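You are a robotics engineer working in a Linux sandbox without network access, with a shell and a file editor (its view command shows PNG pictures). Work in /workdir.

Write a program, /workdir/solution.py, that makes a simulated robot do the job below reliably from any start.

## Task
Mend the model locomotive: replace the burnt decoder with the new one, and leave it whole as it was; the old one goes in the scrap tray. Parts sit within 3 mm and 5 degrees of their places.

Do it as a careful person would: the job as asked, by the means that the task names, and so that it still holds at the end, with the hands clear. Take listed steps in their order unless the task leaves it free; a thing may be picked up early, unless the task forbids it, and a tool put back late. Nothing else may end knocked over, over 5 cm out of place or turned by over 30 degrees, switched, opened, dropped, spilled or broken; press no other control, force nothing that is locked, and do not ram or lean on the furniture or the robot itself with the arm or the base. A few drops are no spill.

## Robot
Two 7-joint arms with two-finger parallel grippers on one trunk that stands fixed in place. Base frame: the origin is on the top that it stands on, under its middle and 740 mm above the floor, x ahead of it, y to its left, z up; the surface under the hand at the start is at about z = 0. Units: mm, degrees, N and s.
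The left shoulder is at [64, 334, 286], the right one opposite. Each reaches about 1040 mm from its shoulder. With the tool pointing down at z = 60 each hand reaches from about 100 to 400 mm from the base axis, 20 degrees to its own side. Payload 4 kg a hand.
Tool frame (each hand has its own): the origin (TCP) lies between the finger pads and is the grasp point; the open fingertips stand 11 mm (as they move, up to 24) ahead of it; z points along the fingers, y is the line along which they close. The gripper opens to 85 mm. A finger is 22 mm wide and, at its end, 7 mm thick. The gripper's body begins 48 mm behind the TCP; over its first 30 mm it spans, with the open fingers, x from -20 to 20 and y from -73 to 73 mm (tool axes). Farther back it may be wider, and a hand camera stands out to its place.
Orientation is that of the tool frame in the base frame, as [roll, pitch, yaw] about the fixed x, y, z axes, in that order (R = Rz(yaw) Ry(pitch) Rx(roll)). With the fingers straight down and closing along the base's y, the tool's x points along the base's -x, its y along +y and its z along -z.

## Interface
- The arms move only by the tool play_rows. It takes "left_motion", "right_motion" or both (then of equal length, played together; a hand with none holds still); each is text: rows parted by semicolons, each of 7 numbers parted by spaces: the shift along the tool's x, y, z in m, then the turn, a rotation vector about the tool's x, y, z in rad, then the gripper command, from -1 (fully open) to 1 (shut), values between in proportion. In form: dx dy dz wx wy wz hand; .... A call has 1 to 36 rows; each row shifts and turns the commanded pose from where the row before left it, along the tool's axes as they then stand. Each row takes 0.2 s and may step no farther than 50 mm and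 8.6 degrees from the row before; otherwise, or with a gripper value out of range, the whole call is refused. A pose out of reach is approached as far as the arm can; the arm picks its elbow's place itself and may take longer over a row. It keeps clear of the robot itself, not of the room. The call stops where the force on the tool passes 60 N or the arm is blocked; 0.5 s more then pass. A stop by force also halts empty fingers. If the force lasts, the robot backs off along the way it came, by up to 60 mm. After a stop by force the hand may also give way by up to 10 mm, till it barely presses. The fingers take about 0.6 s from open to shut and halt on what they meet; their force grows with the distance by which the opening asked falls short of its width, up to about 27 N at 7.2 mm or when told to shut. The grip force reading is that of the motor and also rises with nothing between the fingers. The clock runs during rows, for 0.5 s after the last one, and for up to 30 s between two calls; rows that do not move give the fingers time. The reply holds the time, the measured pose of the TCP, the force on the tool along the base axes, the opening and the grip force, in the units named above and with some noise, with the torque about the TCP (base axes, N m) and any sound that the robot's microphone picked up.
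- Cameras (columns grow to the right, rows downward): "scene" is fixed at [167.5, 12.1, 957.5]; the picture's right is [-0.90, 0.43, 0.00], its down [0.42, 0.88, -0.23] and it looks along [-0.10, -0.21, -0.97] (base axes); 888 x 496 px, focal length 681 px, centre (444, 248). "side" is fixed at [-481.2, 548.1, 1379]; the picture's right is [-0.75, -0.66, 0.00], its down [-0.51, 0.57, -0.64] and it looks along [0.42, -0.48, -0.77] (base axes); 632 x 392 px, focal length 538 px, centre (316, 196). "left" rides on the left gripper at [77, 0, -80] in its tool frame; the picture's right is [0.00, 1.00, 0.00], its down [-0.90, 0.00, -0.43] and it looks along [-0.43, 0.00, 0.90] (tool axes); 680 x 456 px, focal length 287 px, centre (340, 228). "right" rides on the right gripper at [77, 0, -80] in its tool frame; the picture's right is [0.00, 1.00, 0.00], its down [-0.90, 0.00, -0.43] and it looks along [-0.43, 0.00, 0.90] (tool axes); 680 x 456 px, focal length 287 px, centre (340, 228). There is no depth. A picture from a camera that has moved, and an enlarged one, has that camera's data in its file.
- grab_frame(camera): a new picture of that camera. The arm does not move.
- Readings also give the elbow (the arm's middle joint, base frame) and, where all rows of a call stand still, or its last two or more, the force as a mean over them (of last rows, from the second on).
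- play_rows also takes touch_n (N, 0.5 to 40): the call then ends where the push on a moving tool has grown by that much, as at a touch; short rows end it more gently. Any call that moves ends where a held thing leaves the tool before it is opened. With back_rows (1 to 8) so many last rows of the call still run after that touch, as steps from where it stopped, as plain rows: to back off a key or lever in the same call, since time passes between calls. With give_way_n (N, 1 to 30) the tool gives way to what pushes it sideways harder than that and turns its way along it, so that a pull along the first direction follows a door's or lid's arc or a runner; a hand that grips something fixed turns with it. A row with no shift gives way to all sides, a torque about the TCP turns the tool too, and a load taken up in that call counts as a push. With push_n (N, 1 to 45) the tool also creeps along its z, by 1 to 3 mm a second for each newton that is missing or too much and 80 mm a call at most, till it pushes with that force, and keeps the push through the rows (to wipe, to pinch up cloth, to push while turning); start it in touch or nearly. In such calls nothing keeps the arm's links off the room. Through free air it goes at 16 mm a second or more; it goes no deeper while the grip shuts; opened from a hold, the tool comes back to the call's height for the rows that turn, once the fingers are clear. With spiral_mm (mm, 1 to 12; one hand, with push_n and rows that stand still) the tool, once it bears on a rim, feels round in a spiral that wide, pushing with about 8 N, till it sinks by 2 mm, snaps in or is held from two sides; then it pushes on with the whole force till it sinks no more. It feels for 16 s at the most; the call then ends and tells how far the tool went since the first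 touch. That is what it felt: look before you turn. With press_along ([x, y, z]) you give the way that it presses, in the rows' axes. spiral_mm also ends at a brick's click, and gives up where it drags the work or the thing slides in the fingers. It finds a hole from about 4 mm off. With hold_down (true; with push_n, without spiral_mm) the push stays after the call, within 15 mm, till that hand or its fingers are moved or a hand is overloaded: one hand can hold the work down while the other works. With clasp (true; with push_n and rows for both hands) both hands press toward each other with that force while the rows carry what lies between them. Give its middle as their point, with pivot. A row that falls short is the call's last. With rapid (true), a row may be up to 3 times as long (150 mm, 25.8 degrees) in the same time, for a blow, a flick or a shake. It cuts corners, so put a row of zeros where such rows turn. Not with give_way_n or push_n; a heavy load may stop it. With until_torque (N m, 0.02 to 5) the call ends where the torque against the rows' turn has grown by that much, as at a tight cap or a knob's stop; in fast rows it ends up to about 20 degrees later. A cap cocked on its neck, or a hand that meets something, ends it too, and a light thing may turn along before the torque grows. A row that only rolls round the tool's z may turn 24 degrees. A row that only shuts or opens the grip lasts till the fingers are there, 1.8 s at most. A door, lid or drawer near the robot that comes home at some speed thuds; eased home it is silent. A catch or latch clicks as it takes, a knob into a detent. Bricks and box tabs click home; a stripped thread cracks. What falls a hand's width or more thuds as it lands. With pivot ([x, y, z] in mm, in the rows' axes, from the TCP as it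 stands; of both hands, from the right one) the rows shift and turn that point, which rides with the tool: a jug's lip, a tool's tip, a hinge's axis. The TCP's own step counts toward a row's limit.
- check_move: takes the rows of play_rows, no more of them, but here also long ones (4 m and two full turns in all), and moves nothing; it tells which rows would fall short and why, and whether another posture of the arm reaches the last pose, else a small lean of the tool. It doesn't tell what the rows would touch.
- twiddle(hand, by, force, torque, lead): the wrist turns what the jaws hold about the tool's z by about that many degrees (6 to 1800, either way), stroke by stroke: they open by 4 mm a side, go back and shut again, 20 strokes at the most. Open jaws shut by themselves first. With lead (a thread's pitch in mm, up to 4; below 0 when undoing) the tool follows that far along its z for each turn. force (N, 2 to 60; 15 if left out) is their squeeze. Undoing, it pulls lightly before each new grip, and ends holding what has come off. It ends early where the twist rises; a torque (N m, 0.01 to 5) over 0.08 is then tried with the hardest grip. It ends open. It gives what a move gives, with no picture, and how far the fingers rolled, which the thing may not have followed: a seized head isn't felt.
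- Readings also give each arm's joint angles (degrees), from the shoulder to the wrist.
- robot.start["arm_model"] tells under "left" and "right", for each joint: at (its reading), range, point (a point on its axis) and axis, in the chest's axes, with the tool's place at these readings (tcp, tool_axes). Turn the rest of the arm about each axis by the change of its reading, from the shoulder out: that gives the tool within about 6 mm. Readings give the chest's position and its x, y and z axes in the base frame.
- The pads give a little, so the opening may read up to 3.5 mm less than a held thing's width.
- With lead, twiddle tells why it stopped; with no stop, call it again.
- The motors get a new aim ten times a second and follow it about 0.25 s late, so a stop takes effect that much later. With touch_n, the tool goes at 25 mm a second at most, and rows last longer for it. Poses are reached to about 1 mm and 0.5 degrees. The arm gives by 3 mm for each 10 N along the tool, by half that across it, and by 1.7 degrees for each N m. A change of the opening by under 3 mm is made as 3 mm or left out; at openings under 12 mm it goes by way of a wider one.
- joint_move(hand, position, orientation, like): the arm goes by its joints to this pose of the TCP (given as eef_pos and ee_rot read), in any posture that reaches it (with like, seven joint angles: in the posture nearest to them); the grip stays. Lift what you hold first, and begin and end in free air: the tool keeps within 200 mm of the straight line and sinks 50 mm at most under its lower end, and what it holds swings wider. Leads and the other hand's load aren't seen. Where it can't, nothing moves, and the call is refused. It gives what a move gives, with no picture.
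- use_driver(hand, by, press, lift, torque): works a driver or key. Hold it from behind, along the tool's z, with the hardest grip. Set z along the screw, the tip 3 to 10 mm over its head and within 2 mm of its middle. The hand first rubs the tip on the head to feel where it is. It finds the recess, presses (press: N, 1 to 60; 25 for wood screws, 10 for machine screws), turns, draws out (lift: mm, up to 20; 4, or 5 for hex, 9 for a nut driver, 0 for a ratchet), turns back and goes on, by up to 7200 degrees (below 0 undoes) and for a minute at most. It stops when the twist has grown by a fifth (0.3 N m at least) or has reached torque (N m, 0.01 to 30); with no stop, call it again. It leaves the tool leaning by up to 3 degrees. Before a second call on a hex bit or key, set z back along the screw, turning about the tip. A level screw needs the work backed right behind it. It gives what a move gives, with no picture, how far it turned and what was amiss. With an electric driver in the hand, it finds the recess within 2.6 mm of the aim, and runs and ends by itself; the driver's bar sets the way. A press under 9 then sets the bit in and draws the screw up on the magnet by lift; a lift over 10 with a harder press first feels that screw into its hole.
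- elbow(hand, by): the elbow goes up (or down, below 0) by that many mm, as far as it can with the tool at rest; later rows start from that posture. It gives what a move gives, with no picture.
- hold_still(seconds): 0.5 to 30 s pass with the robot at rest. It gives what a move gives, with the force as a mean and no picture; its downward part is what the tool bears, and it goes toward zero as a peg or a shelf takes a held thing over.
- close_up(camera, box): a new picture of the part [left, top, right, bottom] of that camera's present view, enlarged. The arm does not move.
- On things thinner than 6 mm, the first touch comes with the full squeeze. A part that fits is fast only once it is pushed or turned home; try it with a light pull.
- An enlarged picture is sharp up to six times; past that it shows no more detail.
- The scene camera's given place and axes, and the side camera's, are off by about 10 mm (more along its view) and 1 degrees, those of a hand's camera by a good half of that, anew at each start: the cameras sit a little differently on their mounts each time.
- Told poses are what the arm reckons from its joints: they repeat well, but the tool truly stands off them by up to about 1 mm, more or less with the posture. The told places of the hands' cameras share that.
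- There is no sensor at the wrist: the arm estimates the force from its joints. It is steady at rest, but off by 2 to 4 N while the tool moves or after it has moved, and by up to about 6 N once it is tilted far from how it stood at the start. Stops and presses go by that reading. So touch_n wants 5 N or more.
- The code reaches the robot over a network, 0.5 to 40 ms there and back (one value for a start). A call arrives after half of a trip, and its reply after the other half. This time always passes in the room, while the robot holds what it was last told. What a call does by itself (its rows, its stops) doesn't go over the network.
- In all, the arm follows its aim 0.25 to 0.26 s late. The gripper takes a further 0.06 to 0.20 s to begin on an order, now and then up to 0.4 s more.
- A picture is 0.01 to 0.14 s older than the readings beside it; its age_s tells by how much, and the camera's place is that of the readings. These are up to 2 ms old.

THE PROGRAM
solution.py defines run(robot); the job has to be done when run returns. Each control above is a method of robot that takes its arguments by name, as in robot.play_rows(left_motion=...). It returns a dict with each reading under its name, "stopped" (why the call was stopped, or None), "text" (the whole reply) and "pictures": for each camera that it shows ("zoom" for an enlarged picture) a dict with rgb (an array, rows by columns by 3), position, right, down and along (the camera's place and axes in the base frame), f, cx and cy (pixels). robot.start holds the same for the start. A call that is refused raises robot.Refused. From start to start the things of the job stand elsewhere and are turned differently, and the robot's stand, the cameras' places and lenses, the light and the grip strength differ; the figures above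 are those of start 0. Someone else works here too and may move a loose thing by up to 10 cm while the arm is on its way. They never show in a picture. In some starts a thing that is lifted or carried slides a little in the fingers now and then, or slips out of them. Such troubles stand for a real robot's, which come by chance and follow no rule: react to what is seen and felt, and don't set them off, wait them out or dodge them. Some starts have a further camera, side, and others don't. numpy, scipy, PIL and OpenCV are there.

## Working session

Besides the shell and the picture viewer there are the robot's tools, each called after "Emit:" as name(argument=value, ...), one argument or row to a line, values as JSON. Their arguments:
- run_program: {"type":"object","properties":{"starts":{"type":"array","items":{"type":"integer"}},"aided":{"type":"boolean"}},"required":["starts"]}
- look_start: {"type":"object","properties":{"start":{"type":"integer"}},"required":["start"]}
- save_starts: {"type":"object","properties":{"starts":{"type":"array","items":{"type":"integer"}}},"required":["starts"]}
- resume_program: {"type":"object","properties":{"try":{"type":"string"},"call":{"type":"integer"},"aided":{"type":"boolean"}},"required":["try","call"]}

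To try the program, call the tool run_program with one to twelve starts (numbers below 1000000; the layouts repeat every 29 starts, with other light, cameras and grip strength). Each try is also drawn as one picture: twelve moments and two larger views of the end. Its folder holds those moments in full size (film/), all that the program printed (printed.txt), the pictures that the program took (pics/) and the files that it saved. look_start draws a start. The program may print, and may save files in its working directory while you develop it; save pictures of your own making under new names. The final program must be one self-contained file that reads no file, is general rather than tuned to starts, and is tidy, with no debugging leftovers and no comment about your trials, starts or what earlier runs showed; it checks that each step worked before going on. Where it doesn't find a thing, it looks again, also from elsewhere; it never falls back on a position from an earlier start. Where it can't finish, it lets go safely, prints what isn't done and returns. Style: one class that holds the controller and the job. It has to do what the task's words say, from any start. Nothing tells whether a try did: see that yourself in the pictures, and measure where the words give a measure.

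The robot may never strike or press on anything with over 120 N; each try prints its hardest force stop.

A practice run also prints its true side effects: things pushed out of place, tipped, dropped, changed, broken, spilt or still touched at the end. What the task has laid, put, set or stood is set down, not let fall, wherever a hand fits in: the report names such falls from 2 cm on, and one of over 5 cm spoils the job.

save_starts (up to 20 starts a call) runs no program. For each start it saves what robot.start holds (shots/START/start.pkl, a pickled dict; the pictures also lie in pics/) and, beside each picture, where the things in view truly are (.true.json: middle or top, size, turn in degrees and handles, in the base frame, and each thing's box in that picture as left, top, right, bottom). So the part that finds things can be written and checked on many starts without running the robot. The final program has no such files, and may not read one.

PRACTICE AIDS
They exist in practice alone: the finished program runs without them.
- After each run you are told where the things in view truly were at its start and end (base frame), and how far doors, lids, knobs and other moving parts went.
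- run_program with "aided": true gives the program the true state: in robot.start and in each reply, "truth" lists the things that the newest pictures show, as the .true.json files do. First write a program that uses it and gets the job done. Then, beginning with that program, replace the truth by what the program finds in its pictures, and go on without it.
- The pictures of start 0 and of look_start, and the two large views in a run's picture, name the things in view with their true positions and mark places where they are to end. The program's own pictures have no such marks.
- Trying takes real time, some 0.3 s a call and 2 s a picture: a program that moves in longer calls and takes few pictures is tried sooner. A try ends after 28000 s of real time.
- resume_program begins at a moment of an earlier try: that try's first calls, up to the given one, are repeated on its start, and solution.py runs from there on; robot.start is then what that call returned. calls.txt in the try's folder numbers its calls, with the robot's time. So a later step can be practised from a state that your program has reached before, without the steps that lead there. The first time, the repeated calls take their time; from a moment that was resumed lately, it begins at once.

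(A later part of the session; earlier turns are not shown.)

```bash
cd /workdir && sed -n 420,1000p sol.py
```

```text
                    trial = nudged(T, step, axes)
                    score = self.likeness(thing, trial, views, 36)
                    if score > best + .002:
                        best, T = score, trial
                if best == before:
                    break
        return T

    def match_edges(self, thing, T, view, reach):
        """Pairs the thing's outline and colour borders with the edges in the picture that lie within reach (mm)."""
        local = inv(self.camera(view)) @ T
        sight = inv(local)[:3, 3] - thing.points
        front = [np.sum(normal * sight, 1) > 0 for normal in (thing.first, thing.second)]
        tangent, corner = np.cross(thing.first, thing.second), thing.first + thing.second
        outward = unit(np.cross(tangent, sight))
        outward *= np.sign(np.sum(outward * corner, 1))[:, None]
        inner, outer = (self.render(thing, T, view, project(view, local, thing.points + s * outward)[0]) for s in (-.7, .7))
        names = np.array(thing.colours + ['', ''])
        own = (inner == thing.part) | ((outer == thing.part) & front[0] & front[1])
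        keep = np.flatnonzero(own & (front[0] | front[1]) & (np.minimum(inner, outer) > -2) & (names[inner] != names[outer]))
        if len(keep) < 5:
            return None
        points = (thing.points + (front[0] ^ front[1])[:, None] * thing.radius * (outward - corner))[keep]
        pixels, depth = project(view, local, points)
        along = unit(project(view, local, points + tangent[keep])[0] - pixels)
        across = along[:, ::-1] * [1, -1]
        across *= np.sign(np.sum(across * (project(view, local, points + outward[keep])[0] - pixels), 1))[:, None]
        scale = np.median(depth) / view.f
        span = int(max(2, reach / scale)) + 5
        steps = np.arange(-span, span + 1)

        def profile(image):
            lines = pixels[:, None] + steps[:, None] * across[:, None]
            return sum(sample(image, lines + s * along[:, None]) for s in (-2, 0, 2)) / 3

        inside = sum((1. * (names[inner] == colour) - (names[outer] == colour))[keep, None] * profile(self.mask(view, colour))
                     for colour in set(thing.colours))
        border = cv2.filter2D(inside, -1, np.array([[1, 1, 1, 0, 0, 0, -1, -1, -1]]) / 3).clip(0, 1)
        slope = norm(np.gradient(profile(view.rgb), axis=1), axis=2)
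        rows = np.arange(len(keep))
        best = np.argmax(np.sqrt(slope) * border * (1 - .3 * abs(steps) / span) * (abs(steps) <= span - 4), axis=1)
        found = (border[rows, best] > .4) & (slope[rows, best] > 1.5)
        best = best.clip(3, 2 * span - 3)
        for _ in range(2):
            best += np.argmax([slope[rows, best + d] for d in (-1, 0, 1)], axis=0) - 1
        before, peak, after = (slope[rows, best + d] for d in (-1, 0, 1))
        shift = steps[best] + np.clip((before - after) / (2 * np.minimum(before + after - 2 * peak, -1e-6)), -.5, .5)
        return Bag(view=view, points=points[found], across=across[found], scale=scale, sought=len(keep),
                   pixels=(pixels + shift[:, None] * across)[found]) if found.any() else None

    def fit(self, thing, prior, slack, views, axes=np.eye(3), reaches=(3, 1.5, .8, .5), calibrate=False):
        """Refines a pose on the edges in the views; gives it with the share of the edges that then lie on the model.

        slack is how far the prior may be off, along and about the axes. With calibrate the error in the camera's
        mounting is found along with it.
        """
        free = 12 if calibrate else 6
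        slack, x = np.r_[slack, 5, 5, 8, .6, .6, .6][:free], np.r_[np.zeros(6), self.mount_error]
        for reach in reaches:
            matches = [m for m in (self.match_edges(thing, nudged(prior, x[:6], axes), v, reach) for v in views) if m]
            if not matches:
                return prior, 0
            noise = np.concatenate([np.full(len(m.points), np.hypot(.1, .7 * m.scale)) for m in matches])
            weight = np.concatenate([np.full(len(m.points), 50 / max(m.sought, 50)) for m in matches]) / noise ** 2

            def misses(x):
                T = nudged(prior, x[:6], axes)
                gaps = [project(m.view, inv(self.camera(m.view, x[6:])) @ T, m.points)[0] - m.pixels for m in matches]
                return np.concatenate([m.scale * np.sum(m.across * gap, 1) for m, gap in zip(matches, gaps)])

            for tolerance in (.6, .4, .25, .15):
                miss = misses(x)
                slopes = np.array([(misses(x + d) - miss) / .01 for d in .01 * np.eye(12)[:free]])
                trust = weight / (1 + (miss / (noise + tolerance * reach)) ** 2) ** 2
                x[:free] -= np.linalg.solve(slopes * trust @ slopes.T + np.diag(slack ** -2),
                                            slopes * trust @ miss + x[:free] / slack ** 2)
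            self.mount_error = x[6:].copy()
        return nudged(prior, x[:6], axes), np.sum(abs(misses(x)) < 3 * noise) / sum(m.sought for m in matches)

    # Finding things

    def ground_map(self, views, colour, height):
        """For each view and table cell whether that colour shows there at that height; NaN where it can't be seen."""
        layers = []
        for view in views:
            pixels = project(view, inv(self.camera(view)), np.insert(GRID, 2, height, axis=2))[0]
            visible = np.pad(np.ones(view.size[::-1] - 2, np.float32), 1)
            for box in view.fingers:
                outline = project(view, inv(self.camera(view)) @ view.tool, corners([box]))[0]
                cv2.fillConvexPoly(visible, cv2.convexHull(np.int32(outline.clip(-5000, 5000))), 0)
            layers.append(np.where(sample(visible, pixels) > .5, sample(self.mask(view, colour), pixels), np.nan))
        return np.array(layers)

    def find_flat(self, name, views, near=None):
        """Finds a thing that always stands on the table by its template; tells whether it did."""
        patches, yaws = TEMPLATES[name]
        maps = {}
        for colour, height, *_ in patches:
            layers = self.ground_map(views, colour, height)
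            maps[colour] = np.float32(np.nansum(layers, 0) / np.isfinite(layers).sum(0).clip(1))
        size = int(max(norm(np.abs([xs, ys]).max(1)) for _, _, xs, ys, _ in patches) / CELL) + 2
        offsets = CELL * (np.stack(np.mgrid[-size:size + 1, -size:size + 1][::-1], -1))
        allowed = 1 if near is None else norm(GRID - near[:2, 3], axis=2) < 130
        best, place = 0, None
        for yaw in yaws:
            local, score = offsets @ turn('z', yaw)[:2, :2], 0
            for colour, _, xs, ys, weight in patches:
                depth = np.minimum(local - [xs[0], ys[0]], [xs[1], ys[1]] - local).min(2)
                kernel = np.float32(np.clip(depth / CELL + .5, 0, 1))
                score += weight * cv2.filter2D(maps[colour], -1, kernel / kernel.sum(), borderType=cv2.BORDER_CONSTANT)
            cell = np.unravel_index(np.argmax(score * allowed), score.shape)
            if score[cell] > best:
                best, place = score[cell], pose([*GRID[cell], 0], turn('z', yaw))
        self.score = best
        if best > .5:
            self.places[name] = place @ LEAFLET_SLOPE if name == 'leaflet' else place
        return best > .5

    def spots(self, name, view):
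        """Rays toward the patches in a picture that have the colour and size of the thing's mark."""
        thing, camera = MODELS[name], self.camera(view)
        size = np.prod(np.ptp(thing.boxes[thing.mark], axis=0).clip(5)) ** (1 / 3) * view.f / camera[2, 3]
        mask = self.mask(view, thing.colours[thing.mark])
        blob = cv2.GaussianBlur(mask, (0, 0), size / 2) - cv2.GaussianBlur(mask, (0, 0), size * 1.2)
        peaks = np.argwhere((blob > .08) & (blob >= cv2.dilate(blob, np.ones((2 * int(size) + 1,) * 2))))
        rays = unit(np.c_[(peaks[:, ::-1] - view.centre) / view.f, np.ones(len(peaks))] @ camera[:3, :3].T)
        wanted = rays[:, 2] < -.4
        for other in {'leaflet', 'shell', 'new decoder', 'burnt decoder'} & set(self.places) - {name}:
            seen = inv(self.places[other])
            hits = ray_hits(SOLIDS[other] + [[-2], [2]], apply(seen, camera[:3, 3]), rays @ seen[:3, :3].T)
            wanted &= np.isinf(hits.min(1))
        return rays[wanted]

    def search(self, name, views):
        """The pose in which the thing best explains the views, with its likeness."""
        thing, guesses = MODELS[name], []
        mark = thing.boxes[thing.mark].mean(0)
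        for view in views:
            eye = self.camera(view)[:3, 3]
            for ray, rest, floor in product(self.spots(name, view), thing.rests, (0, 12, DECK)):
                trials = []
                for yaw in range(0, 360, 24):
                    T = resting(thing, turn('z', yaw) @ rest, (0, 0), floor)
                    T[:3, 3] += eye + ray * (apply(T, mark) - eye)[2] / ray[2] - apply(T, mark)
                    trials.append(T)
                T = max(trials, key=lambda T: self.likeness(thing, T, [view], 14))
                if np.all((T[:2, 3] > GRID[0, 0]) & (T[:2, 3] < GRID[-1, -1])):
                    guesses.append(T)
        guesses = sorted(guesses, key=lambda T: -self.likeness(thing, T, views))[:6]
        if name in self.places:
            guesses.append(self.places[name])
        best, place = 0, None
        stride = np.ptp(thing.corners) / 12
        for T in guesses:
            T = self.climb(thing, T, views, [stride, stride, stride, 0, 0, 8])
            for _ in range(2):
                T, share = self.fit(thing, T, [4, 4, 4, 3, 3, 6], views, reaches=(stride, stride / 2, .8))
            score = self.likeness(thing, T, views, 40) + share / 3
            if score > best:
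                best, place = score, T
        self.score = best
        return place, self.likeness(thing, place, views) if best else 0

    def overlook(self, index):
        self.set_jaws(self.opening['left'] if self.held else 55)
        self.travel(OVERLOOKS[index])
        self.overviews = self.overviews[-4:] + [self.look()]

    def hunt(self, name):
        """Looks over the table from one place after another till the thing shows."""
        self.places.pop(name, None)
        for index in range(len(OVERLOOKS)):
            self.overlook(index)
            views = self.overviews[-min(index + 1, 3):]
            if name in TEMPLATES:
                if self.find_flat(name, views):
                    return
            elif index:
                place, likeness = self.search(name, views)
                if likeness > .25:
                    self.places[name] = place
                    return
        raise RuntimeError('the %s is nowhere to be seen' % name)

    def views_of(self, name, headings=()):
        """Close pictures of where the thing should be, from two sides."""
        place, views, used = self.places[name], [], []
        points = apply(place, MODELS[name].corners)
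        middle = np.r_[points.mean(0)[:2], points[:, 2].max()]
        now = sum(self.twist(self.aim['left']))
        self.set_jaws(55 if name == 'shell' else max(40, self.opening['left']))
        inward = unit(OVERLOOKS[0][:3, 3] - middle) * [1, 1, 0]
        for height, shift, swing in product((90, 140, 210), (0, 80, 200), (0, 45, -45, 90, -90, 135, -135, 180)):
            T = pose(middle + height * UP + shift * inward, facing(now + swing))
            eye = (T @ self.camera_in_tool)[:3, 3]
            sight = np.linspace(middle + 8 * UP, eye, 30)
            pixel = apply(inv(T @ self.camera_in_tool), middle)
            if (all(unit(eye - middle) @ other < .9 for other in used) and -.6 < pixel[1] / pixel[2] < .2
                    and abs(pixel[0] / pixel[2]) < .8 and abs(self.twist(T)[0]) < 140 and self.clearance(T, 55) > 12
                    and self.distance(sight, {name}).min() > 5 and self.reaches(T)):
                self.travel(T)
                views.append(self.look(points, 20))
                used.append(unit(eye - middle))
                if len(views) == 2:
                    break
        return views

    def inspect(self, name):
        """Measures where the thing lies now, and looks for it anew if it has gone. Gives the pictures it used."""
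        for attempt in range(3):
            if attempt or name not in self.places:
                self.hunt(name)
            views = self.views_of(name)
            place, likeness = self.search(name, views)
            if likeness > .45:
                self.places[name] = place
                return views
        raise RuntimeError('the %s could not be made out' % name)

    def track(self, name, view=None):
        """Corrects the place of a thing from a close picture; it must be nearly where it was."""
        thing, prior = MODELS[name], self.places[name]
        view = view or self.look(apply(prior, thing.corners))
        place, share = self.fit(thing, prior, [2, 2, .6, .5, .5, 1.5], [view])
        if share < .3 or (name != 'chassis' and self.likeness(thing, place, [view]) < .45):
            raise RuntimeError('the %s is not where it was' % name)
        self.places[name] = place

    def track_chassis(self, views):
        """Measures the chassis by its circuit board. It rolls on the rails, so it may have gone some way along them."""
        thing, prior = MODELS['chassis'], self.places['chassis']
        place, share = self.fit(thing, prior, [3, 2, .5, .3, .3, 1], views, prior[:3, :3], (5, 3, 1.5, .8, .5))
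        if share < .35:
            raise RuntimeError('the circuit board is not where it was')
        self.places['chassis'] = place

    def check_grip(self, view=None):
        """Measures how the load sits in the fingers, as it may have slid."""
        held, thing, tool = self.held, MODELS[self.held.name], self.tool()
        if abs(self.width() - held.width) > 4:
            raise RuntimeError('the %s has left the fingers' % held.name)
        prior, axes = tool @ held.grip, tool[:3, :3]
        size = np.ptp(thing.corners)
        view = view or self.look(apply(prior, thing.corners), size / 3)
        place, share = self.fit(thing, prior, [1, 1, 1, .7, 1.5, .7], [view], axes, (1.5, .8, .5))
        best = self.likeness(thing, place, [view], 40) + share / 3
        if share < .6 or max(apart(place, prior)) > 1.5:
            for sag, tilt in product((0, size / 6), (0, -20, 20)):
                T = self.climb(thing, nudged(raised(prior, -sag), [0, 0, 0, 0, tilt, 0], axes), [view], [size / 12, 0, size / 12, 0, 8, 0], axes)
                for _ in range(2):
                    T, share = self.fit(thing, T, [5, 1, 5, .7, 8, .7], [view], axes)
                score = self.likeness(thing, T, [view], 40) + share / 3
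                if score > best:
                    best, place = score, T
        self.score = best
        if best < .55:
            raise RuntimeError('the %s does not sit in the fingers as it should' % held.name)
        held.grip = inv(tool) @ place

    def free_spots(self, name, rest, floor=0):
< truncated lines 261-290 >
...   grasps = []
        for (heading, width), lean in product(((0, 18), (180, 18), (90, 30), (270, 30)), range(-180, 180, 15)):
            rotation = facing(heading, lean)
            tool = place @ pose(3.5 * UP - rotation[:, 2] * (finger_length(width) - 5), rotation)
            if slant(-tool[:3, 2]) > 55 or abs(tool[2, 1]) > .45 or any(max(apart(tool, T)) < 12 for T in self.failed_grasps):
                continue
            for lift, spare in product((0, 2, 4), (12, 7)):
                if self.suits(raised(tool, lift), width, width + spare, {name}):
                    gap = self.clearance(raised(tool, lift), width + spare, {name})
                    cost = slant(-tool[:3, 2]) / 10 + 10 * abs(tool[2, 1]) + lift + (12 - spare) / 3 + max(0, 5 - gap)
                    grasps.append(Bag(grip=inv(raised(tool, lift)) @ place, width=width, opening=width + spare, cost=cost))
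                    break
        return sorted(grasps, key=lambda grasp: grasp.cost)

    def pick(self, name, grasp):
        """Takes the thing, looking once more just above it and with the fingers round it."""
        self.set_jaws(grasp.opening)
        goal = self.places[name] @ inv(grasp.grip)
        away = unit(UP - goal[2, 1] * goal[:3, 1]) * np.ptp(MODELS[name].corners[:, 2]) * .9
        self.travel(pose(away) @ goal)
        self.track(name)
        goal = self.places[name] @ inv(grasp.grip)
        self.settle(pose(away) @ goal)
        if self.move(goal, step=4, still=2, touch_n=7):
            self.failed_grasps.append(goal)
            raise RuntimeError('the fingers met something beside the %s' % name)
        self.track(name)
        self.settle(self.places[name] @ inv(grasp.grip))
        self.set_jaws(0)
        if abs(self.width() - grasp.width) > 3:
            self.set_jaws(grasp.opening)
            raise RuntimeError('the fingers did not close on the %s' % name)
        grip = inv(self.tool()) @ self.places.pop(name)
        self.held = Bag(name=name, grip=grip, width=grasp.width, opening=grasp.opening)

    def lift(self, height):
        self.move(raised(self.aim['left'], height), step=10, still=2)
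        self.check_grip()

    def release(self):
        """Opens the fingers and draws the hand up off the thing."""
        held, self.held = self.held, None
        self.places[held.name] = self.tool() @ held.grip
        self.set_jaws(held.opening)
        self.move(raised(self.aim['left'], 45), step=10)

    def first_fit(self, grasp, places, via=()):
        """The first of the places where a thing that is held so can be set down."""
        tools = (place @ inv(grasp.grip) for place in places)
        tools = [tool for tool in tools if self.suits(tool, grasp.width, grasp.opening, {grasp.name})][:14]
        return next((tool @ grasp.grip for tool in tools if self.reaches(*via, tool)), None)

    def set_down(self, places):
        """Carries the load to the first of the places that suits, lowers it gently and lets go."""
        for _ in range(3):
            place = self.first_fit(self.held, places())
            if place is None:
                raise RuntimeError('there is no room for the %s' % self.held.name)
            tool = place @ inv(self.held.grip)
            self.travel(raised(tool, 35))
            self.check_grip()
            if max(apart(place @ inv(self.held.grip), tool)) < 4:
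                break
        tool = place @ inv(self.held.grip)
        self.settle(raised(tool, 30))
        if self.move(raised(tool, 3), step=4, still=1, touch_n=6) or self.move(raised(tool, -.7), step=1, still=1, touch_n=6):
            self.check_grip()
            if (self.tool() @ self.held.grip - place)[2, 3] > 5:
                self.move(raised(self.aim['left'], 40), step=10)
                raise RuntimeError('something is in the way of the %s' % self.held.name)
        self.release()

    def holding(self, name):
        return self.held is not None and self.held.name == name

    def seated(self, name, home):
        distance, angle = apart(self.places[name], self.places['chassis'] @ home)
        return distance < 1.8 and angle < 3.5

    # The job

    def survey(self):
        """Puts the right arm out of the way, finds the things and calibrates the hand camera on the shell."""
        self.move(RIGHT_REST, hand='right')
        self.reading = self.robot.elbow(hand='right', by=150)
        for index in range(3):
            self.overlook(index)
        self.balance_colours(self.overviews[0])
        self.find_flat('leaflet', self.overviews)
        place, likeness = self.search('shell', self.overviews)
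        if likeness > .5:
            self.places['shell'] = place
        else:
            self.hunt('shell')
        place = self.places['shell']
        yaw = np.degrees(np.arctan2(place[1, 0], place[0, 0]))
        place = self.places['shell'] = pose([*place[:2, 3], DECK], turn('z', yaw))
        views = []
        for swing, height in ((80, 135), (-80, 135), (0, 100)):
            self.travel(pose(apply(place, [0, 0, height]), facing(yaw + swing)))
            views.append(self.look(apply(place, MODELS['shell'].corners), 18))
        slack = [10, 10, .3, .2, .2, 3]
        place, _ = self.fit(MODELS['shell'], place, slack, self.overviews[:3] + views, reaches=(12, 8, 5, 3), calibrate=True)
        place = pose([*place[:2, 3], DECK], turn('z', np.degrees(np.arctan2(place[1, 0], place[0, 0]))))
        place, share = self.fit(MODELS['shell'], place, slack, views, calibrate=True)
        if share < .5:
            raise RuntimeError('the shell does not show clearly enough to calibrate the camera')
        self.places['shell'] = self.places['chassis'] = place
        self.find_flat('leaflet', self.overviews)
        self.find_flat('pad', self.overviews)
        if not self.find_flat('tray', self.overviews):
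            self.hunt('tray')
        place, likeness = self.search('new decoder', self.overviews)
        if likeness > .25:
            self.places['new decoder'] = place
        else:
            self.hunt('new decoder')

    def take_shell(self, headings):
        for heading, lean in product(headings, (0, 10, -10, 20)):
            grasp = Bag(grip=inv(pose([3, 0, 28], facing(heading, lean))), width=38, opening=54)
            tool = self.places['shell'] @ inv(grasp.grip)
            if self.suits(tool, 38, 54, {'shell'}) and self.reaches(tool):
                return self.pick('shell', grasp)
        raise RuntimeError('the shell lies so that the hand cannot take it')

    def remove_shell(self):
        if not self.holding('shell'):
            if 'shell' not in self.places or not self.seated('shell', np.eye(4)):
                self.inspect('shell')
            if self.places['shell'][2, 3] < 8 and slant(self.places['shell'][:3, 2]) < 10:
                return
            self.take_shell((0, 180))
            self.move(raised(self.aim['left'], 9), step=1.5)
            self.places['burnt decoder'] = self.places['chassis'] @ HOME
            self.lift(55)
        self.set_down(lambda: self.free_spots('shell', np.eye(3)))

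    def in_tray(self):
        middle = apply(inv(self.places['tray']), self.places['burnt decoder'][:3, 3])
        return abs(middle[0]) < 36 and abs(middle[1]) < 31 and middle[2] < 24

    def tray_places(self):
        thing, tray = MODELS['burnt decoder'], self.places['tray']
        places = [resting(thing, tray[:3, :3] @ turn('z', yaw) @ rest, apply(tray, [x, y, 0]), 4)
                  for rest, yaw, x, y in product(thing.rests[:6], range(0, 360, 30), (0, -12, 12), (0, -10, 10))]

        def cost(place):
            tool = place @ inv(self.held.grip)
            return slant(-tool[:3, 2]) / 3 + norm((place - tray)[:2, 3]) / 2 + apart(tool, self.aim['left'])[1] / 30

        return sorted(places, key=cost)[:150]

    def scrap_burnt_decoder(self):
        name = 'burnt decoder'
        if not self.holding(name):
            views = self.inspect(name)
            if self.in_tray():
                return
            if apart(self.places[name], self.places['chassis'] @ HOME)[0] < 6:
                self.track_chassis(views)
            if self.seated(name, HOME):
                self.places[name] = self.places['chassis'] @ HOME
                self.pick(name, Bag(grip=inv(pose([0, 0, 21.5], facing(0))), width=18, opening=29))
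                # A straight pull would lift the chassis off the rails, so the decoder is rocked loose first.
                pivot = pose([0, 0, 26])
                self.move(self.aim['left'] @ pivot @ pose(rotation=turn('y', -9)) @ inv(pivot), angle=1.5)
                self.move(pose(self.places['chassis'][:3, 0] + 8 * UP) @ self.aim['left'], step=.7)
            else:
                grasps = self.decoder_grasps(name, self.places[name])
                grasp = next((g for g in grasps if self.reaches(self.places[name] @ inv(g.grip))), None)
                if grasp is None:
                    raise RuntimeError('the burnt decoder lies so that the hand cannot take it')
                self.pick(name, grasp)
            self.lift(25)
        for height in (110, 45):
            place = self.first_fit(self.held, self.tray_places())
            if place is not None:
                self.travel(raised(place @ inv(self.held.grip), height))
            if place is None or not self.find_flat('tray', [self.look()], self.places['tray']):
                self.hunt('tray')
        self.set_down(self.tray_places)
        views = self.inspect(name)
        if not self.in_tray():
            raise RuntimeError('the burnt decoder is not in the tray')

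    def can_plug(self, grasp, via=()):
        """Whether a decoder that is held so can be plugged in, with the dot in the camera's view."""
        tool = self.places['chassis'] @ HOME @ inv(grasp.grip)
        return (grasp.grip[0, 0] > .65 and grasp.grip[1, 1] < -.95 and self.suits(tool, 18, 26, {'new decoder'})
                and self.reaches(*via, tool))

    def regrasp_places(self, upright):
        """Where to put the new decoder to take it anew: upright on the pad or the table, or else on its side."""
        name, thing = 'new decoder', MODELS['new decoder']
        if not upright:
            return [place for pair in zip(*(self.free_spots(name, rest) for rest in thing.rests[1:3])) for place in pair]
        places = [self.places['pad'] @ pose([0, 0, 15], turn('z', yaw)) for yaw in (0, 180) if 'pad' in self.places]
        places += self.free_spots(name, np.eye(3))
        tools = [place @ pose([0, 0, 22], facing(0)) for place in places]
        return [place for place, tool in zip(places, tools) if abs(self.twist(tool)[0]) < 150 and self.suits(tool, 18, 30, {name})]

    def take_new_decoder(self):
        """Takes the new decoder so that it can be plugged in, or else so that it can be put down better."""
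        name = 'new decoder'
        place = self.places[name]
        grasps = self.decoder_grasps(name, place)
        for grasp in grasps:
            if self.can_plug(grasp, [place @ inv(grasp.grip)]):
                return self.pick(name, grasp)
        for upright in (True, False):
            places = self.regrasp_places(upright)
            for grasp in sorted(grasps, key=lambda g: g.cost + upright * slant(-g.grip[:3, 2]) / 10):
                grasp.name, tool = name, place @ inv(grasp.grip)
                if self.first_fit(grasp, places, [tool]) is not None:
                    return self.pick(name, grasp)
        raise RuntimeError('the new decoder lies so that the hand cannot take it')

    def press_home(self, home, hover, depth, force, shifts):
        """Lines the load up over its home on the chassis and presses it in; tells whether it snapped home."""
        thing = MODELS[self.held.name]
        for shift in shifts:
            def goal():
                return self.places['chassis'] @ pose([*shift, 0]) @ home @ inv(self.held.grip)

            for _ in range(4):
                if self.held.name == 'shell':
                    self.travel(pose(self.places['chassis'][:3, :3] @ [-70, 0, 60]) @ goal())
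                    self.track_chassis([self.look(apply(self.places['chassis'], MODELS['chassis'].corners), 10)])
                    self.check_grip()
                    self.travel(raised(goal(), 60))
                    self.check_grip()
                    self.settle(raised(goal(), 28))
                    self.move(raised(goal(), hover), step=3, touch_n=7)
                    break
                if apart(self.tool(), raised(goal(), hover))[0] > 15:
                    self.travel(raised(goal(), hover + 8))
                break
            for _ in range(4):
                view = self.look(np.r_[apply(self.tool() @ self.held.grip, thing.corners),
                                       apply(self.places['chassis'], MODELS['chassis'].corners)], 4)
                self.check_grip(view)
                if self.held.name != 'shell':
                    self.track_chassis([view])
                if max(apart(self.tool(), raised(goal(), hover))) < .5:
                    break
                self.settle(raised(goal(), hover))
            self.sounds = ''
            start = self.aim['left']
            self.move(raised(start, -hover - depth), step=.8, touch_n=force)
            if 'snap' in self.sounds:
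                return True
            self.move(start, step=2, still=2)
        return False

    def fit_new_decoder(self):
        name = 'new decoder'
        for _ in range(4):
            if not self.holding(name):
                views = self.inspect(name)
                if self.seated(name, HOME):
                    return
                self.take_new_decoder()
                self.lift(30)
            if self.can_plug(self.held):
                break
            self.set_down(lambda: self.regrasp_places(True) + self.regrasp_places(False))
        else:
            raise RuntimeError('the new decoder could not be turned the right way up')
        if not self.press_home(HOME, PIN_LENGTH + 3, 6, 18, [(0, 0), (.9, 0), (-.9, 0), (0, .9), (0, -.9)]):
            raise RuntimeError('the new decoder did not go into its socket')
        self.held.opening = 27
        self.release()
        self.track_chassis(self.inspect(name))
        if not self.seated(name, HOME):
            raise RuntimeError('the new decoder does not sit in its socket')

    def refit_shell(self):
        if not self.holding('shell'):
            self.inspect('shell')
            self.take_shell((0,))
            self.lift(30)
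        if not self.press_home(np.eye(4), 12, 14, 30, [(-.5, 0), (-1.5, 0), (.7, 0)]):
            raise RuntimeError('the shell did not snap on')
        self.release()
        self.inspect('shell')
        if not self.seated('shell', np.eye(4)):
            raise RuntimeError('the shell does not sit on the chassis')

    def recover(self):
        """Gets the hand clear after a setback, and notes a load that it has lost."""
        self.move(self.aim['left'], still=2)
```

```bash
cd /workdir && sed -n 676,715p sol.py; echo ......; sed -n 998,1030p sol.py; echo ......; cat off.py; echo ......; cat t7.py; echo .....; cat dat.py
```

```text
            raise RuntimeError('the %s does not sit in the fingers as it should' % held.name)
        held.grip = inv(tool) @ place

    def free_spots(self, name, rest, floor=0):
        """Poses on bare table for the thing, those first that have room round them and lie near the hand."""
        thing = MODELS[name]
        bare = np.nan_to_num(self.ground_map(self.overviews, 'table', 0)).max(0) > .5
        bare = cv2.medianBlur(np.uint8(bare), 3) | cv2.morphologyEx(np.uint8(bare), cv2.MORPH_CLOSE, np.ones((2, 2)))
        cells = np.insert(GRID, 2, 10, axis=2)
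        gaps = self.distance(cells.reshape(-1, 3) + 0, {name}).reshape(bare.shape)
        room = CELL * cv2.distanceTransform(np.pad(bare & (gaps > 9.9), 1)[1:-1, 1:-1], cv2.DIST_L2, 5)
        spots = GRID[::4, ::4].reshape(-1, 2)
        shunned = [self.places[other][:2, 3] for other in ('new decoder',) if other in self.places and other != name]
        choices = []
        for yaw in range(0, 360, 15):
            rotation = turn('z', yaw) @ rest
            outline = spots[:, None] + (thing.points[::len(thing.points) // 80] @ rotation.T)[:, :2]
            gap = sample(room, (outline - GRID[0, 0]) / CELL).min(1)
            cost = norm(spots - self.aim['left'][:2, 3], axis=1) / 15 - gap.clip(max=25)
            for other in shunned:
                cost += (90 - norm(outline - other, axis=2).min(1)).clip(0) / 3
            choices += [(cost[i], resting(thing, rotation, spots[i], floor)) for i in np.argsort(cost + 1e3 * (gap < 5))[:40:4] if gap[i] >= 5]
        return [place for _, place in sorted(choices, key=lambda choice: choice[0] + abs(self.twist(choice[1] @ pose(rotation=facing(0)))[0]) / 40)]

    # Handling

    def suits(self, tool, width, opening, skip=()):
        """Whether the hand fits in at that pose, both shut on the thing and open."""
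        return (slant(-tool[:3, 2]) < 55 and abs(self.twist(tool)[0]) < 168
                and min(self.clearance(tool, w, skip) for w in (width, opening)) > 1.2)

    def decoder_grasps(self, name, place):
        """The ways to take a decoder that lies so, the easiest first."""
        grasps = []
        for (heading, width), lean in product(((0, 18), (180, 18), (90, 30), (270, 30)), range(-180, 180, 15)):
            rotation = facing(heading, lean)
            tool = place @ pose(3.5 * UP - rotation[:, 2] * (finger_length(width) - 5), rotation)
            if slant(-tool[:3, 2]) > 55 or abs(tool[2, 1]) > .45 or any(max(apart(tool, T)) < 12 for T in self.failed_grasps):
                continue
            for lift, spare in product((0, 2, 4), (12, 7)):
......
    def recover(self):
        """Gets the hand clear after a setback, and notes a load that it has lost."""
        self.move(self.aim['left'], still=2)
        if self.held and abs(self.width() - self.held.width) > 4:
            self.places.pop(self.held.name, None)
            self.held = None
        self.move(raised(self.aim['left'], np.clip(150 - self.aim['left'][2, 3], 0, 40)), step=10)

    def run(self):
        steps = [('finding the things', self.survey), ('taking the shell off', self.remove_shell),
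                 ('putting the burnt decoder in the scrap tray', self.scrap_burnt_decoder),
                 ('plugging the new decoder in', self.fit_new_decoder), ('putting the shell back on', self.refit_shell)]
        while steps:
            for _ in range(3):
                try:
                    steps[0][1]()
                    print('Done:', steps.pop(0)[0])
                    break
                except RuntimeError as trouble:
                    print('Setback in %s: %s' % (steps[0][0], trouble))
                    self.recover()
            else:
                print('Not done:', '; '.join(title for title, _ in steps))
                break
        self.move(raised(self.aim['left'], 40))


def run(robot):
    Mender(robot).run()
......
# offline harness on the collected pictures
import sys, time, pickle, numpy as np, cv2
from dat import load, truth, RUNS
from sol import *
def six(T): return np.r_[T[:3,3],Rotation.from_matrix(T[:3,:3]).as_euler('xyz',degrees=True)]
def fmt(v,n=1): return '['+' '.join(('%.'+str(n)+'f')%x for x in v)+']'
START=pickle.load(open('shots/0/start.pkl','rb'))
def mender(): return Mender(Bag(start=START,Refused=ValueError))
def V(M,e): M.reading=e['o']; M.aim['left']=M.tool(); return M.view(e['pic'])
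def draw(M,thing,T,view,reach=.6,label='',crop=True):
    im=np.ascontiguousarray(view.rgb[:,:,::-1].clip(0,255).astype(np.uint8)); m=M.match_edges(thing,T,view,reach)
    local=inv(M.camera(view))@T; allp=project(view,local,thing.corners)[0]; k=1;o=np.zeros(2)
    if crop:
        lo,hi=allp.min(0).clip(0,view.size),allp.max(0).clip(0,view.size); c=(lo+hi)/2; k=max(1,min(4,(view.size/(hi-lo+60)).min())); o=c-view.size/k/2
    im=cv2.warpAffine(im,np.array([[k,0,-o[0]*k],[0,k,-o[1]*k]],float),(680,456),flags=cv2.INTER_CUBIC)
    P=lambda u:tuple(int(round(a*8)) for a in np.clip((u-o)*k,-3000,3000))
    for b in allp.reshape(-1,8,2):
        for i in range(8):
            for j in (1,2,4):
                if not i&j: cv2.line(im,P(b[i]),P(b[i|j]),(0,255,0),1,cv2.LINE_AA,3)
    if m:
        for p in m.pixels: cv2.circle(im,P(p),9,(255,0,255),-1,cv2.LINE_AA,3)
    cv2.putText(im,label,(5,20),0,.6,(0,255,255),2); return im
def sheet(a,cols=3,name='v/t.png',k=1):
    a=list(a)
    while len(a)%cols: a.append(a[0]*0)
    cv2.imwrite(name,cv2.resize(np.vstack([np.hstack(a[i:i+cols]) for i in range(0,len(a),cols)]),None,fx=k,fy=k,interpolation=cv2.INTER_AREA))
......
from off import *
cal=pickle.load(open('cal.pkl','rb'))
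for r in RUNS:
    t0=time.time(); D=load(r); M=mender(); T=truth(D['o1']); ov=M.overviews=[V(M,D[k]) for k in ('o1','o3','o4')]
    M.balance_colours(ov[0]); M.find_flat('leaflet',ov)
    place,lk=M.search('shell',ov); print(r,'shell',fmt(six(place)),'%.2f'%lk,'t%.1f'%(time.time()-t0))
    yaw=six(place)[5]; place=pose([*place[:2,3],DECK],turn('z',yaw)); views=[V(M,D[k]) for k in ('c1','c2','c3')]; slack=[10,10,.3,.2,.2,3]
    place,_=M.fit(MODELS['shell'],place,slack,ov+views,reaches=(12,8,5,3),calibrate=True)
    place,share=M.fit(MODELS['shell'],pose([*place[:2,3],DECK],turn('z',six(place)[5])),slack,views+ov[2:],calibrate=True)
    print('   cal',fmt(six(place)),'%.2f'%share,fmt(M.mount_error-cal.get(r,0),2))
    M.places['shell']=M.places['chassis']=place; s='   '
    for n,tn in (('leaflet','locomotive leaflet'),('pad','antistatic pad'),('tray','scrap tray')):
        ok=M.find_flat(n,ov); t=T[tn]; c=np.array(t['centre'][:2]); y=t['yaw']
        if n=='leaflet': y+=90; c=c-96.5*turn('z',y)[:2,0]
        P=M.places.get(n,np.eye(4)); s+='%s %.2f %s %.0f  '%(n,M.score,fmt(P[:2,3]-c,0),(np.degrees(np.arctan2(-P[0,1],P[1,1]))-y+90)%180-90)
    t0=time.time(); place,lk=M.search('new decoder',ov); t=T['new decoder']
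    print(s,'dec',fmt(six(place)-np.r_[t['centre'],0,0,t['yaw']],0),'%.2f'%lk,'t%.1f'%(time.time()-t0),end=' ')
    M.places['new decoder']=place; t0=time.time(); place,lk=M.search('new decoder',[V(M,D[k]) for k in ('n0','n1')]); print('close',fmt(six(place)-np.r_[t['centre'],0,0,t['yaw']]),'%.2f'%lk,'t%.1f'%(time.time()-t0))
.....
import pickle, numpy as np, cv2
RUNS=['014_start%d'%s for s in (0,7,8,10,12,13,15,17,19,21,22,25)]+['012_start2','012_start6']
def load(r): return pickle.load(open(f'runs/{r}/data.pkl','rb'))
def truth(e): return {t['name']:t for t in e['truth'] or []}
def proj(p,X):
    d=np.asarray(X,float)-p['position']; z=d@p['along']
    return np.stack([p['cx']+p['f']*(d@p['right'])/z, p['cy']+p['f']*(d@p['down'])/z],-1)
```

```bash
cd /workdir; ls; ls runs | tail -20
```

```text
base.py
bundle.py
c1.py
c2.py
cal.pkl
col.py
dat.py
dm.py
mos.py
off.py
pics
runs
s1.py
s10.py
s11.py
s2.py
s3.py
s4.py
s5.py
s6.py
s7.py
s8.py
s9.py
shots
sol.py
solution.py
start0
summ.py
t1.py
t2.py
t3.py
t4.py
t5.py
t6.py
t7.py
v
vis.py
vt.py
010_start4
011_start4
012_start0
012_start16
012_start2
012_start6
013_start0
013_start16
014_start0
014_start10
014_start12
014_start13
014_start15
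014_start17
014_start19
014_start21
014_start22
014_start25
014_start7
014_start8
```

View /workdir/start0/pics/000_scene.png

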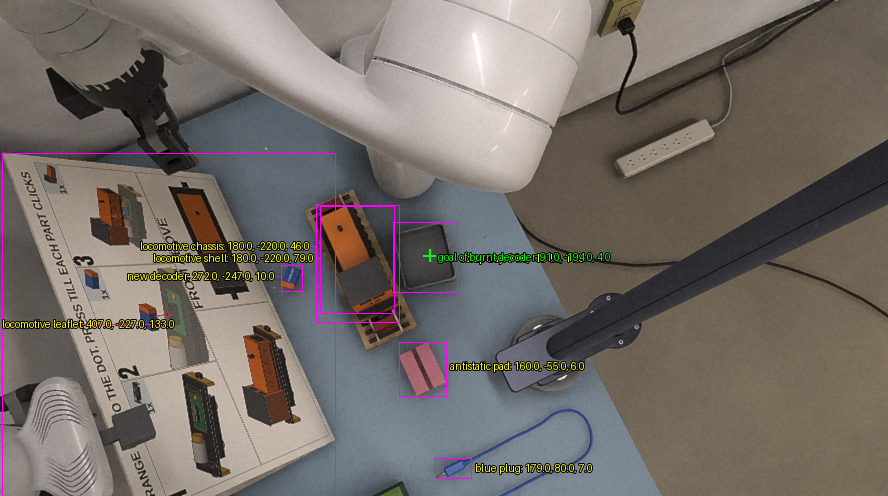

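```bash
cd /workdir && cat dm.py; cat mos.py; cat col.py | head -80; python dm.py 3 014_start15:o1,014_start15:o3,014_start15:o4,014_start15:c1,014_start15:c2,014_start15:c3
```

```text
import cv2,numpy as np,sys,pickle
# dm.py cols run:name run:name ...
cols=int(sys.argv[1]); a=[]; cache={}
for n in sys.argv[2:]:
    r,ks=n.split(':')
    if r not in cache: cache[r]=pickle.load(open(f'runs/{r}/data.pkl','rb'))
    for k in ks.split(','):
        im=cache[r][k]['pic']['rgb'][:,:,::-1]
        s=min(680/im.shape[1],456/im.shape[0]); im=cv2.resize(im,None,fx=s,fy=s,interpolation=cv2.INTER_AREA)
        o=np.zeros((456,680,3),np.uint8); o[:im.shape[0],:im.shape[1]]=im
        cv2.putText(o,r+':'+k,(5,20),0,0.6,(0,255,255),2); a.append(o)
while len(a)%cols: a.append(a[0]*0)
cv2.imwrite('v/t.png',np.vstack([np.hstack(a[i:i+cols]) for i in range(0,len(a),cols)]))
import cv2,numpy as np,sys
R=sys.argv[1]; cols=int(sys.argv[2]); names=sys.argv[3:]
a=[]
for n in names:
    im=cv2.imread(R+'/'+n+'.png')
    s=min(680/im.shape[1],456/im.shape[0]); im=cv2.resize(im,None,fx=s,fy=s,interpolation=cv2.INTER_AREA)
    o=np.zeros((456,680,3),np.uint8); o[:im.shape[0],:im.shape[1]]=im
    cv2.putText(o,n,(5,20),0,0.6,(0,255,255),2); a.append(o)
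while len(a)%cols: a.append(a[0]*0)
cv2.imwrite('v/t.png',np.vstack([np.hstack(a[i:i+cols]) for i in range(0,len(a),cols)]))
import numpy as np, cv2, pickle
from scipy.spatial.transform import Rotation as Rot

def unit(v): return np.asarray(v, float)/np.linalg.norm(v)
def rz(a): return Rot.from_euler('z', a, degrees=True).as_matrix()
def wrap(a): return (a + 180.) % 360. - 180.
def down(h, lean=0.): return Rot.from_euler('ZYX', [h, lean, 180], degrees=True).as_matrix()
SH = np.array([60., 330.])
def heading(p, R):
    b = np.degrees(np.arctan2(p[1]-SH[1], p[0]-SH[0]))
    return b + wrap(np.degrees(np.arctan2(R[1,1], R[0,1])) + 90 - b)
class Abort(Exception): pass
class Dev:
    def __init__(s, robot):
        s.r = robot; s.last = robot.start; s.g = {'left': -1., 'right': -1.}
        s.cmd = {h: s.pose(h) for h in s.g}; s.data = {}
    def pose(s, h='left'):
        return np.array(s.last[h+'_eef_pos'], float), Rot.from_euler('xyz', s.last[h+'_ee_rot'], degrees=True).as_matrix()
    def play(s, rows, h='left', **k):
        t = '; '.join(' '.join('%.7f' % v for v in r) for r in rows)
        L = s.last = s.r.play_rows(**{h+'_motion': t}, **k)
        print('  ', h[0], L[h+'_eef_pos'], L[h+'_ee_rot'], 'F', L[h+'_wrist_force'], 'w', L[h+'_gripper_width'], 't', L['time_s'])
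        l=['      > '+l[:200] for l in L['text'].split('\n') if not (l.startswith(('left_','right_','chest','time_s','left joints','right joints')))]
        if l: print('\n'.join(l))
        return L
    def go(s, p, R=None, h='left', step=40., astep=8., still=0, **k):
        p0, R0 = s.cmd[h]; p = np.array(p, float); R = R0 if R is None else R
        h0, h1 = heading(p0, R0), heading(p, R)
        if h == 'right': h1 = h0 + wrap(h1-h0)
        T0, T1 = rz(-h0) @ R0, rz(-h1) @ R
        rv = Rot.from_matrix(T0.T @ T1).as_rotvec()
        n = int(max(1, np.ceil(np.linalg.norm(p-p0)/step), np.ceil(np.hypot(h1-h0, np.degrees(np.linalg.norm(rv)))/astep)))
        Rs = [rz(h0+(h1-h0)*i/n) @ T0 @ Rot.from_rotvec(rv*i/n).as_matrix() for i in range(n+1)]
        rows = [[*(Rs[i].T @ (p-p0)/n/1000), *Rot.from_matrix(Rs[i].T @ Rs[i+1]).as_rotvec(), s.g[h]] for i in range(n)] + [[0]*6+[s.g[h]]]*still
        s.cmd[h] = (p, R)
        while rows:
            o = s.play(rows[:36], h, **k); rows = rows[36:]
            if o['stopped'] or 'out of reach' in o['text']:
                s.cmd[h] = s.pose(h)
                if 'as much as was asked' not in o['text']: raise Abort()
                break
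        return s.last
    def hand(s, w, h='left'):
        s.g[h] = float(np.clip(1 - 2*w/85., -1, 1))
        return s.play([[0]*6+[s.g[h]]], h)
    def pic(s, name, X=None, k=1, cam='left'):
        if X is None:
            o = s.r.grab_frame(camera=cam); p = o['pictures'][cam]
        else:
            P, R = s.pose(cam); d = R.T @ (np.array(X)-P) - [77,0,-80]
            z = d @ [-.4295,0,.9031]; u = np.array([340+286.6*d[1]/z, 228+286.6*(d @ [-.9031,0,-.4295])/z])
            w = np.array([340,228])/k; u = np.clip(u, w, np.array([680,456])-w)
            o = s.r.close_up(camera=cam, box=[int(round(v)) for v in (*(u-w), *(u+w))]); p = o['pictures']['zoom']
        s.data[name] = dict(pic=p, pos=s.last[cam+'_eef_pos'], rot=s.last[cam+'_ee_rot'], w=s.last[cam+'_gripper_width'], truth=o.get('truth'), o={a:b for a,b in s.last.items() if a not in('pictures','truth')})
        s.truth = getattr(s, 'truth', {})
        for t in o.get('truth') or []: s.truth[t['name']] = t
        return p
    def show(s, *keys):
        print('        ', [(t['name'][-13:], t['centre'], t['yaw'], t['tilt'], t['foot_top_z']) for t in s.truth.values() if any(k in t['name'] for k in keys)])
    def dump(s): pickle.dump(s.data, open('data.pkl','wb'))Traceback (most recent call last):
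  File "/workdir/dm.py", line 5, in <module>
    r,ks=n.split(':')
    ^^^^
ValueError: too many values to unpack (expected 2)
```

```bash
cd /workdir && python dm.py 3 014_start15:o1,o3,o4,c1,c2,c3
```

```text
(no output)
```

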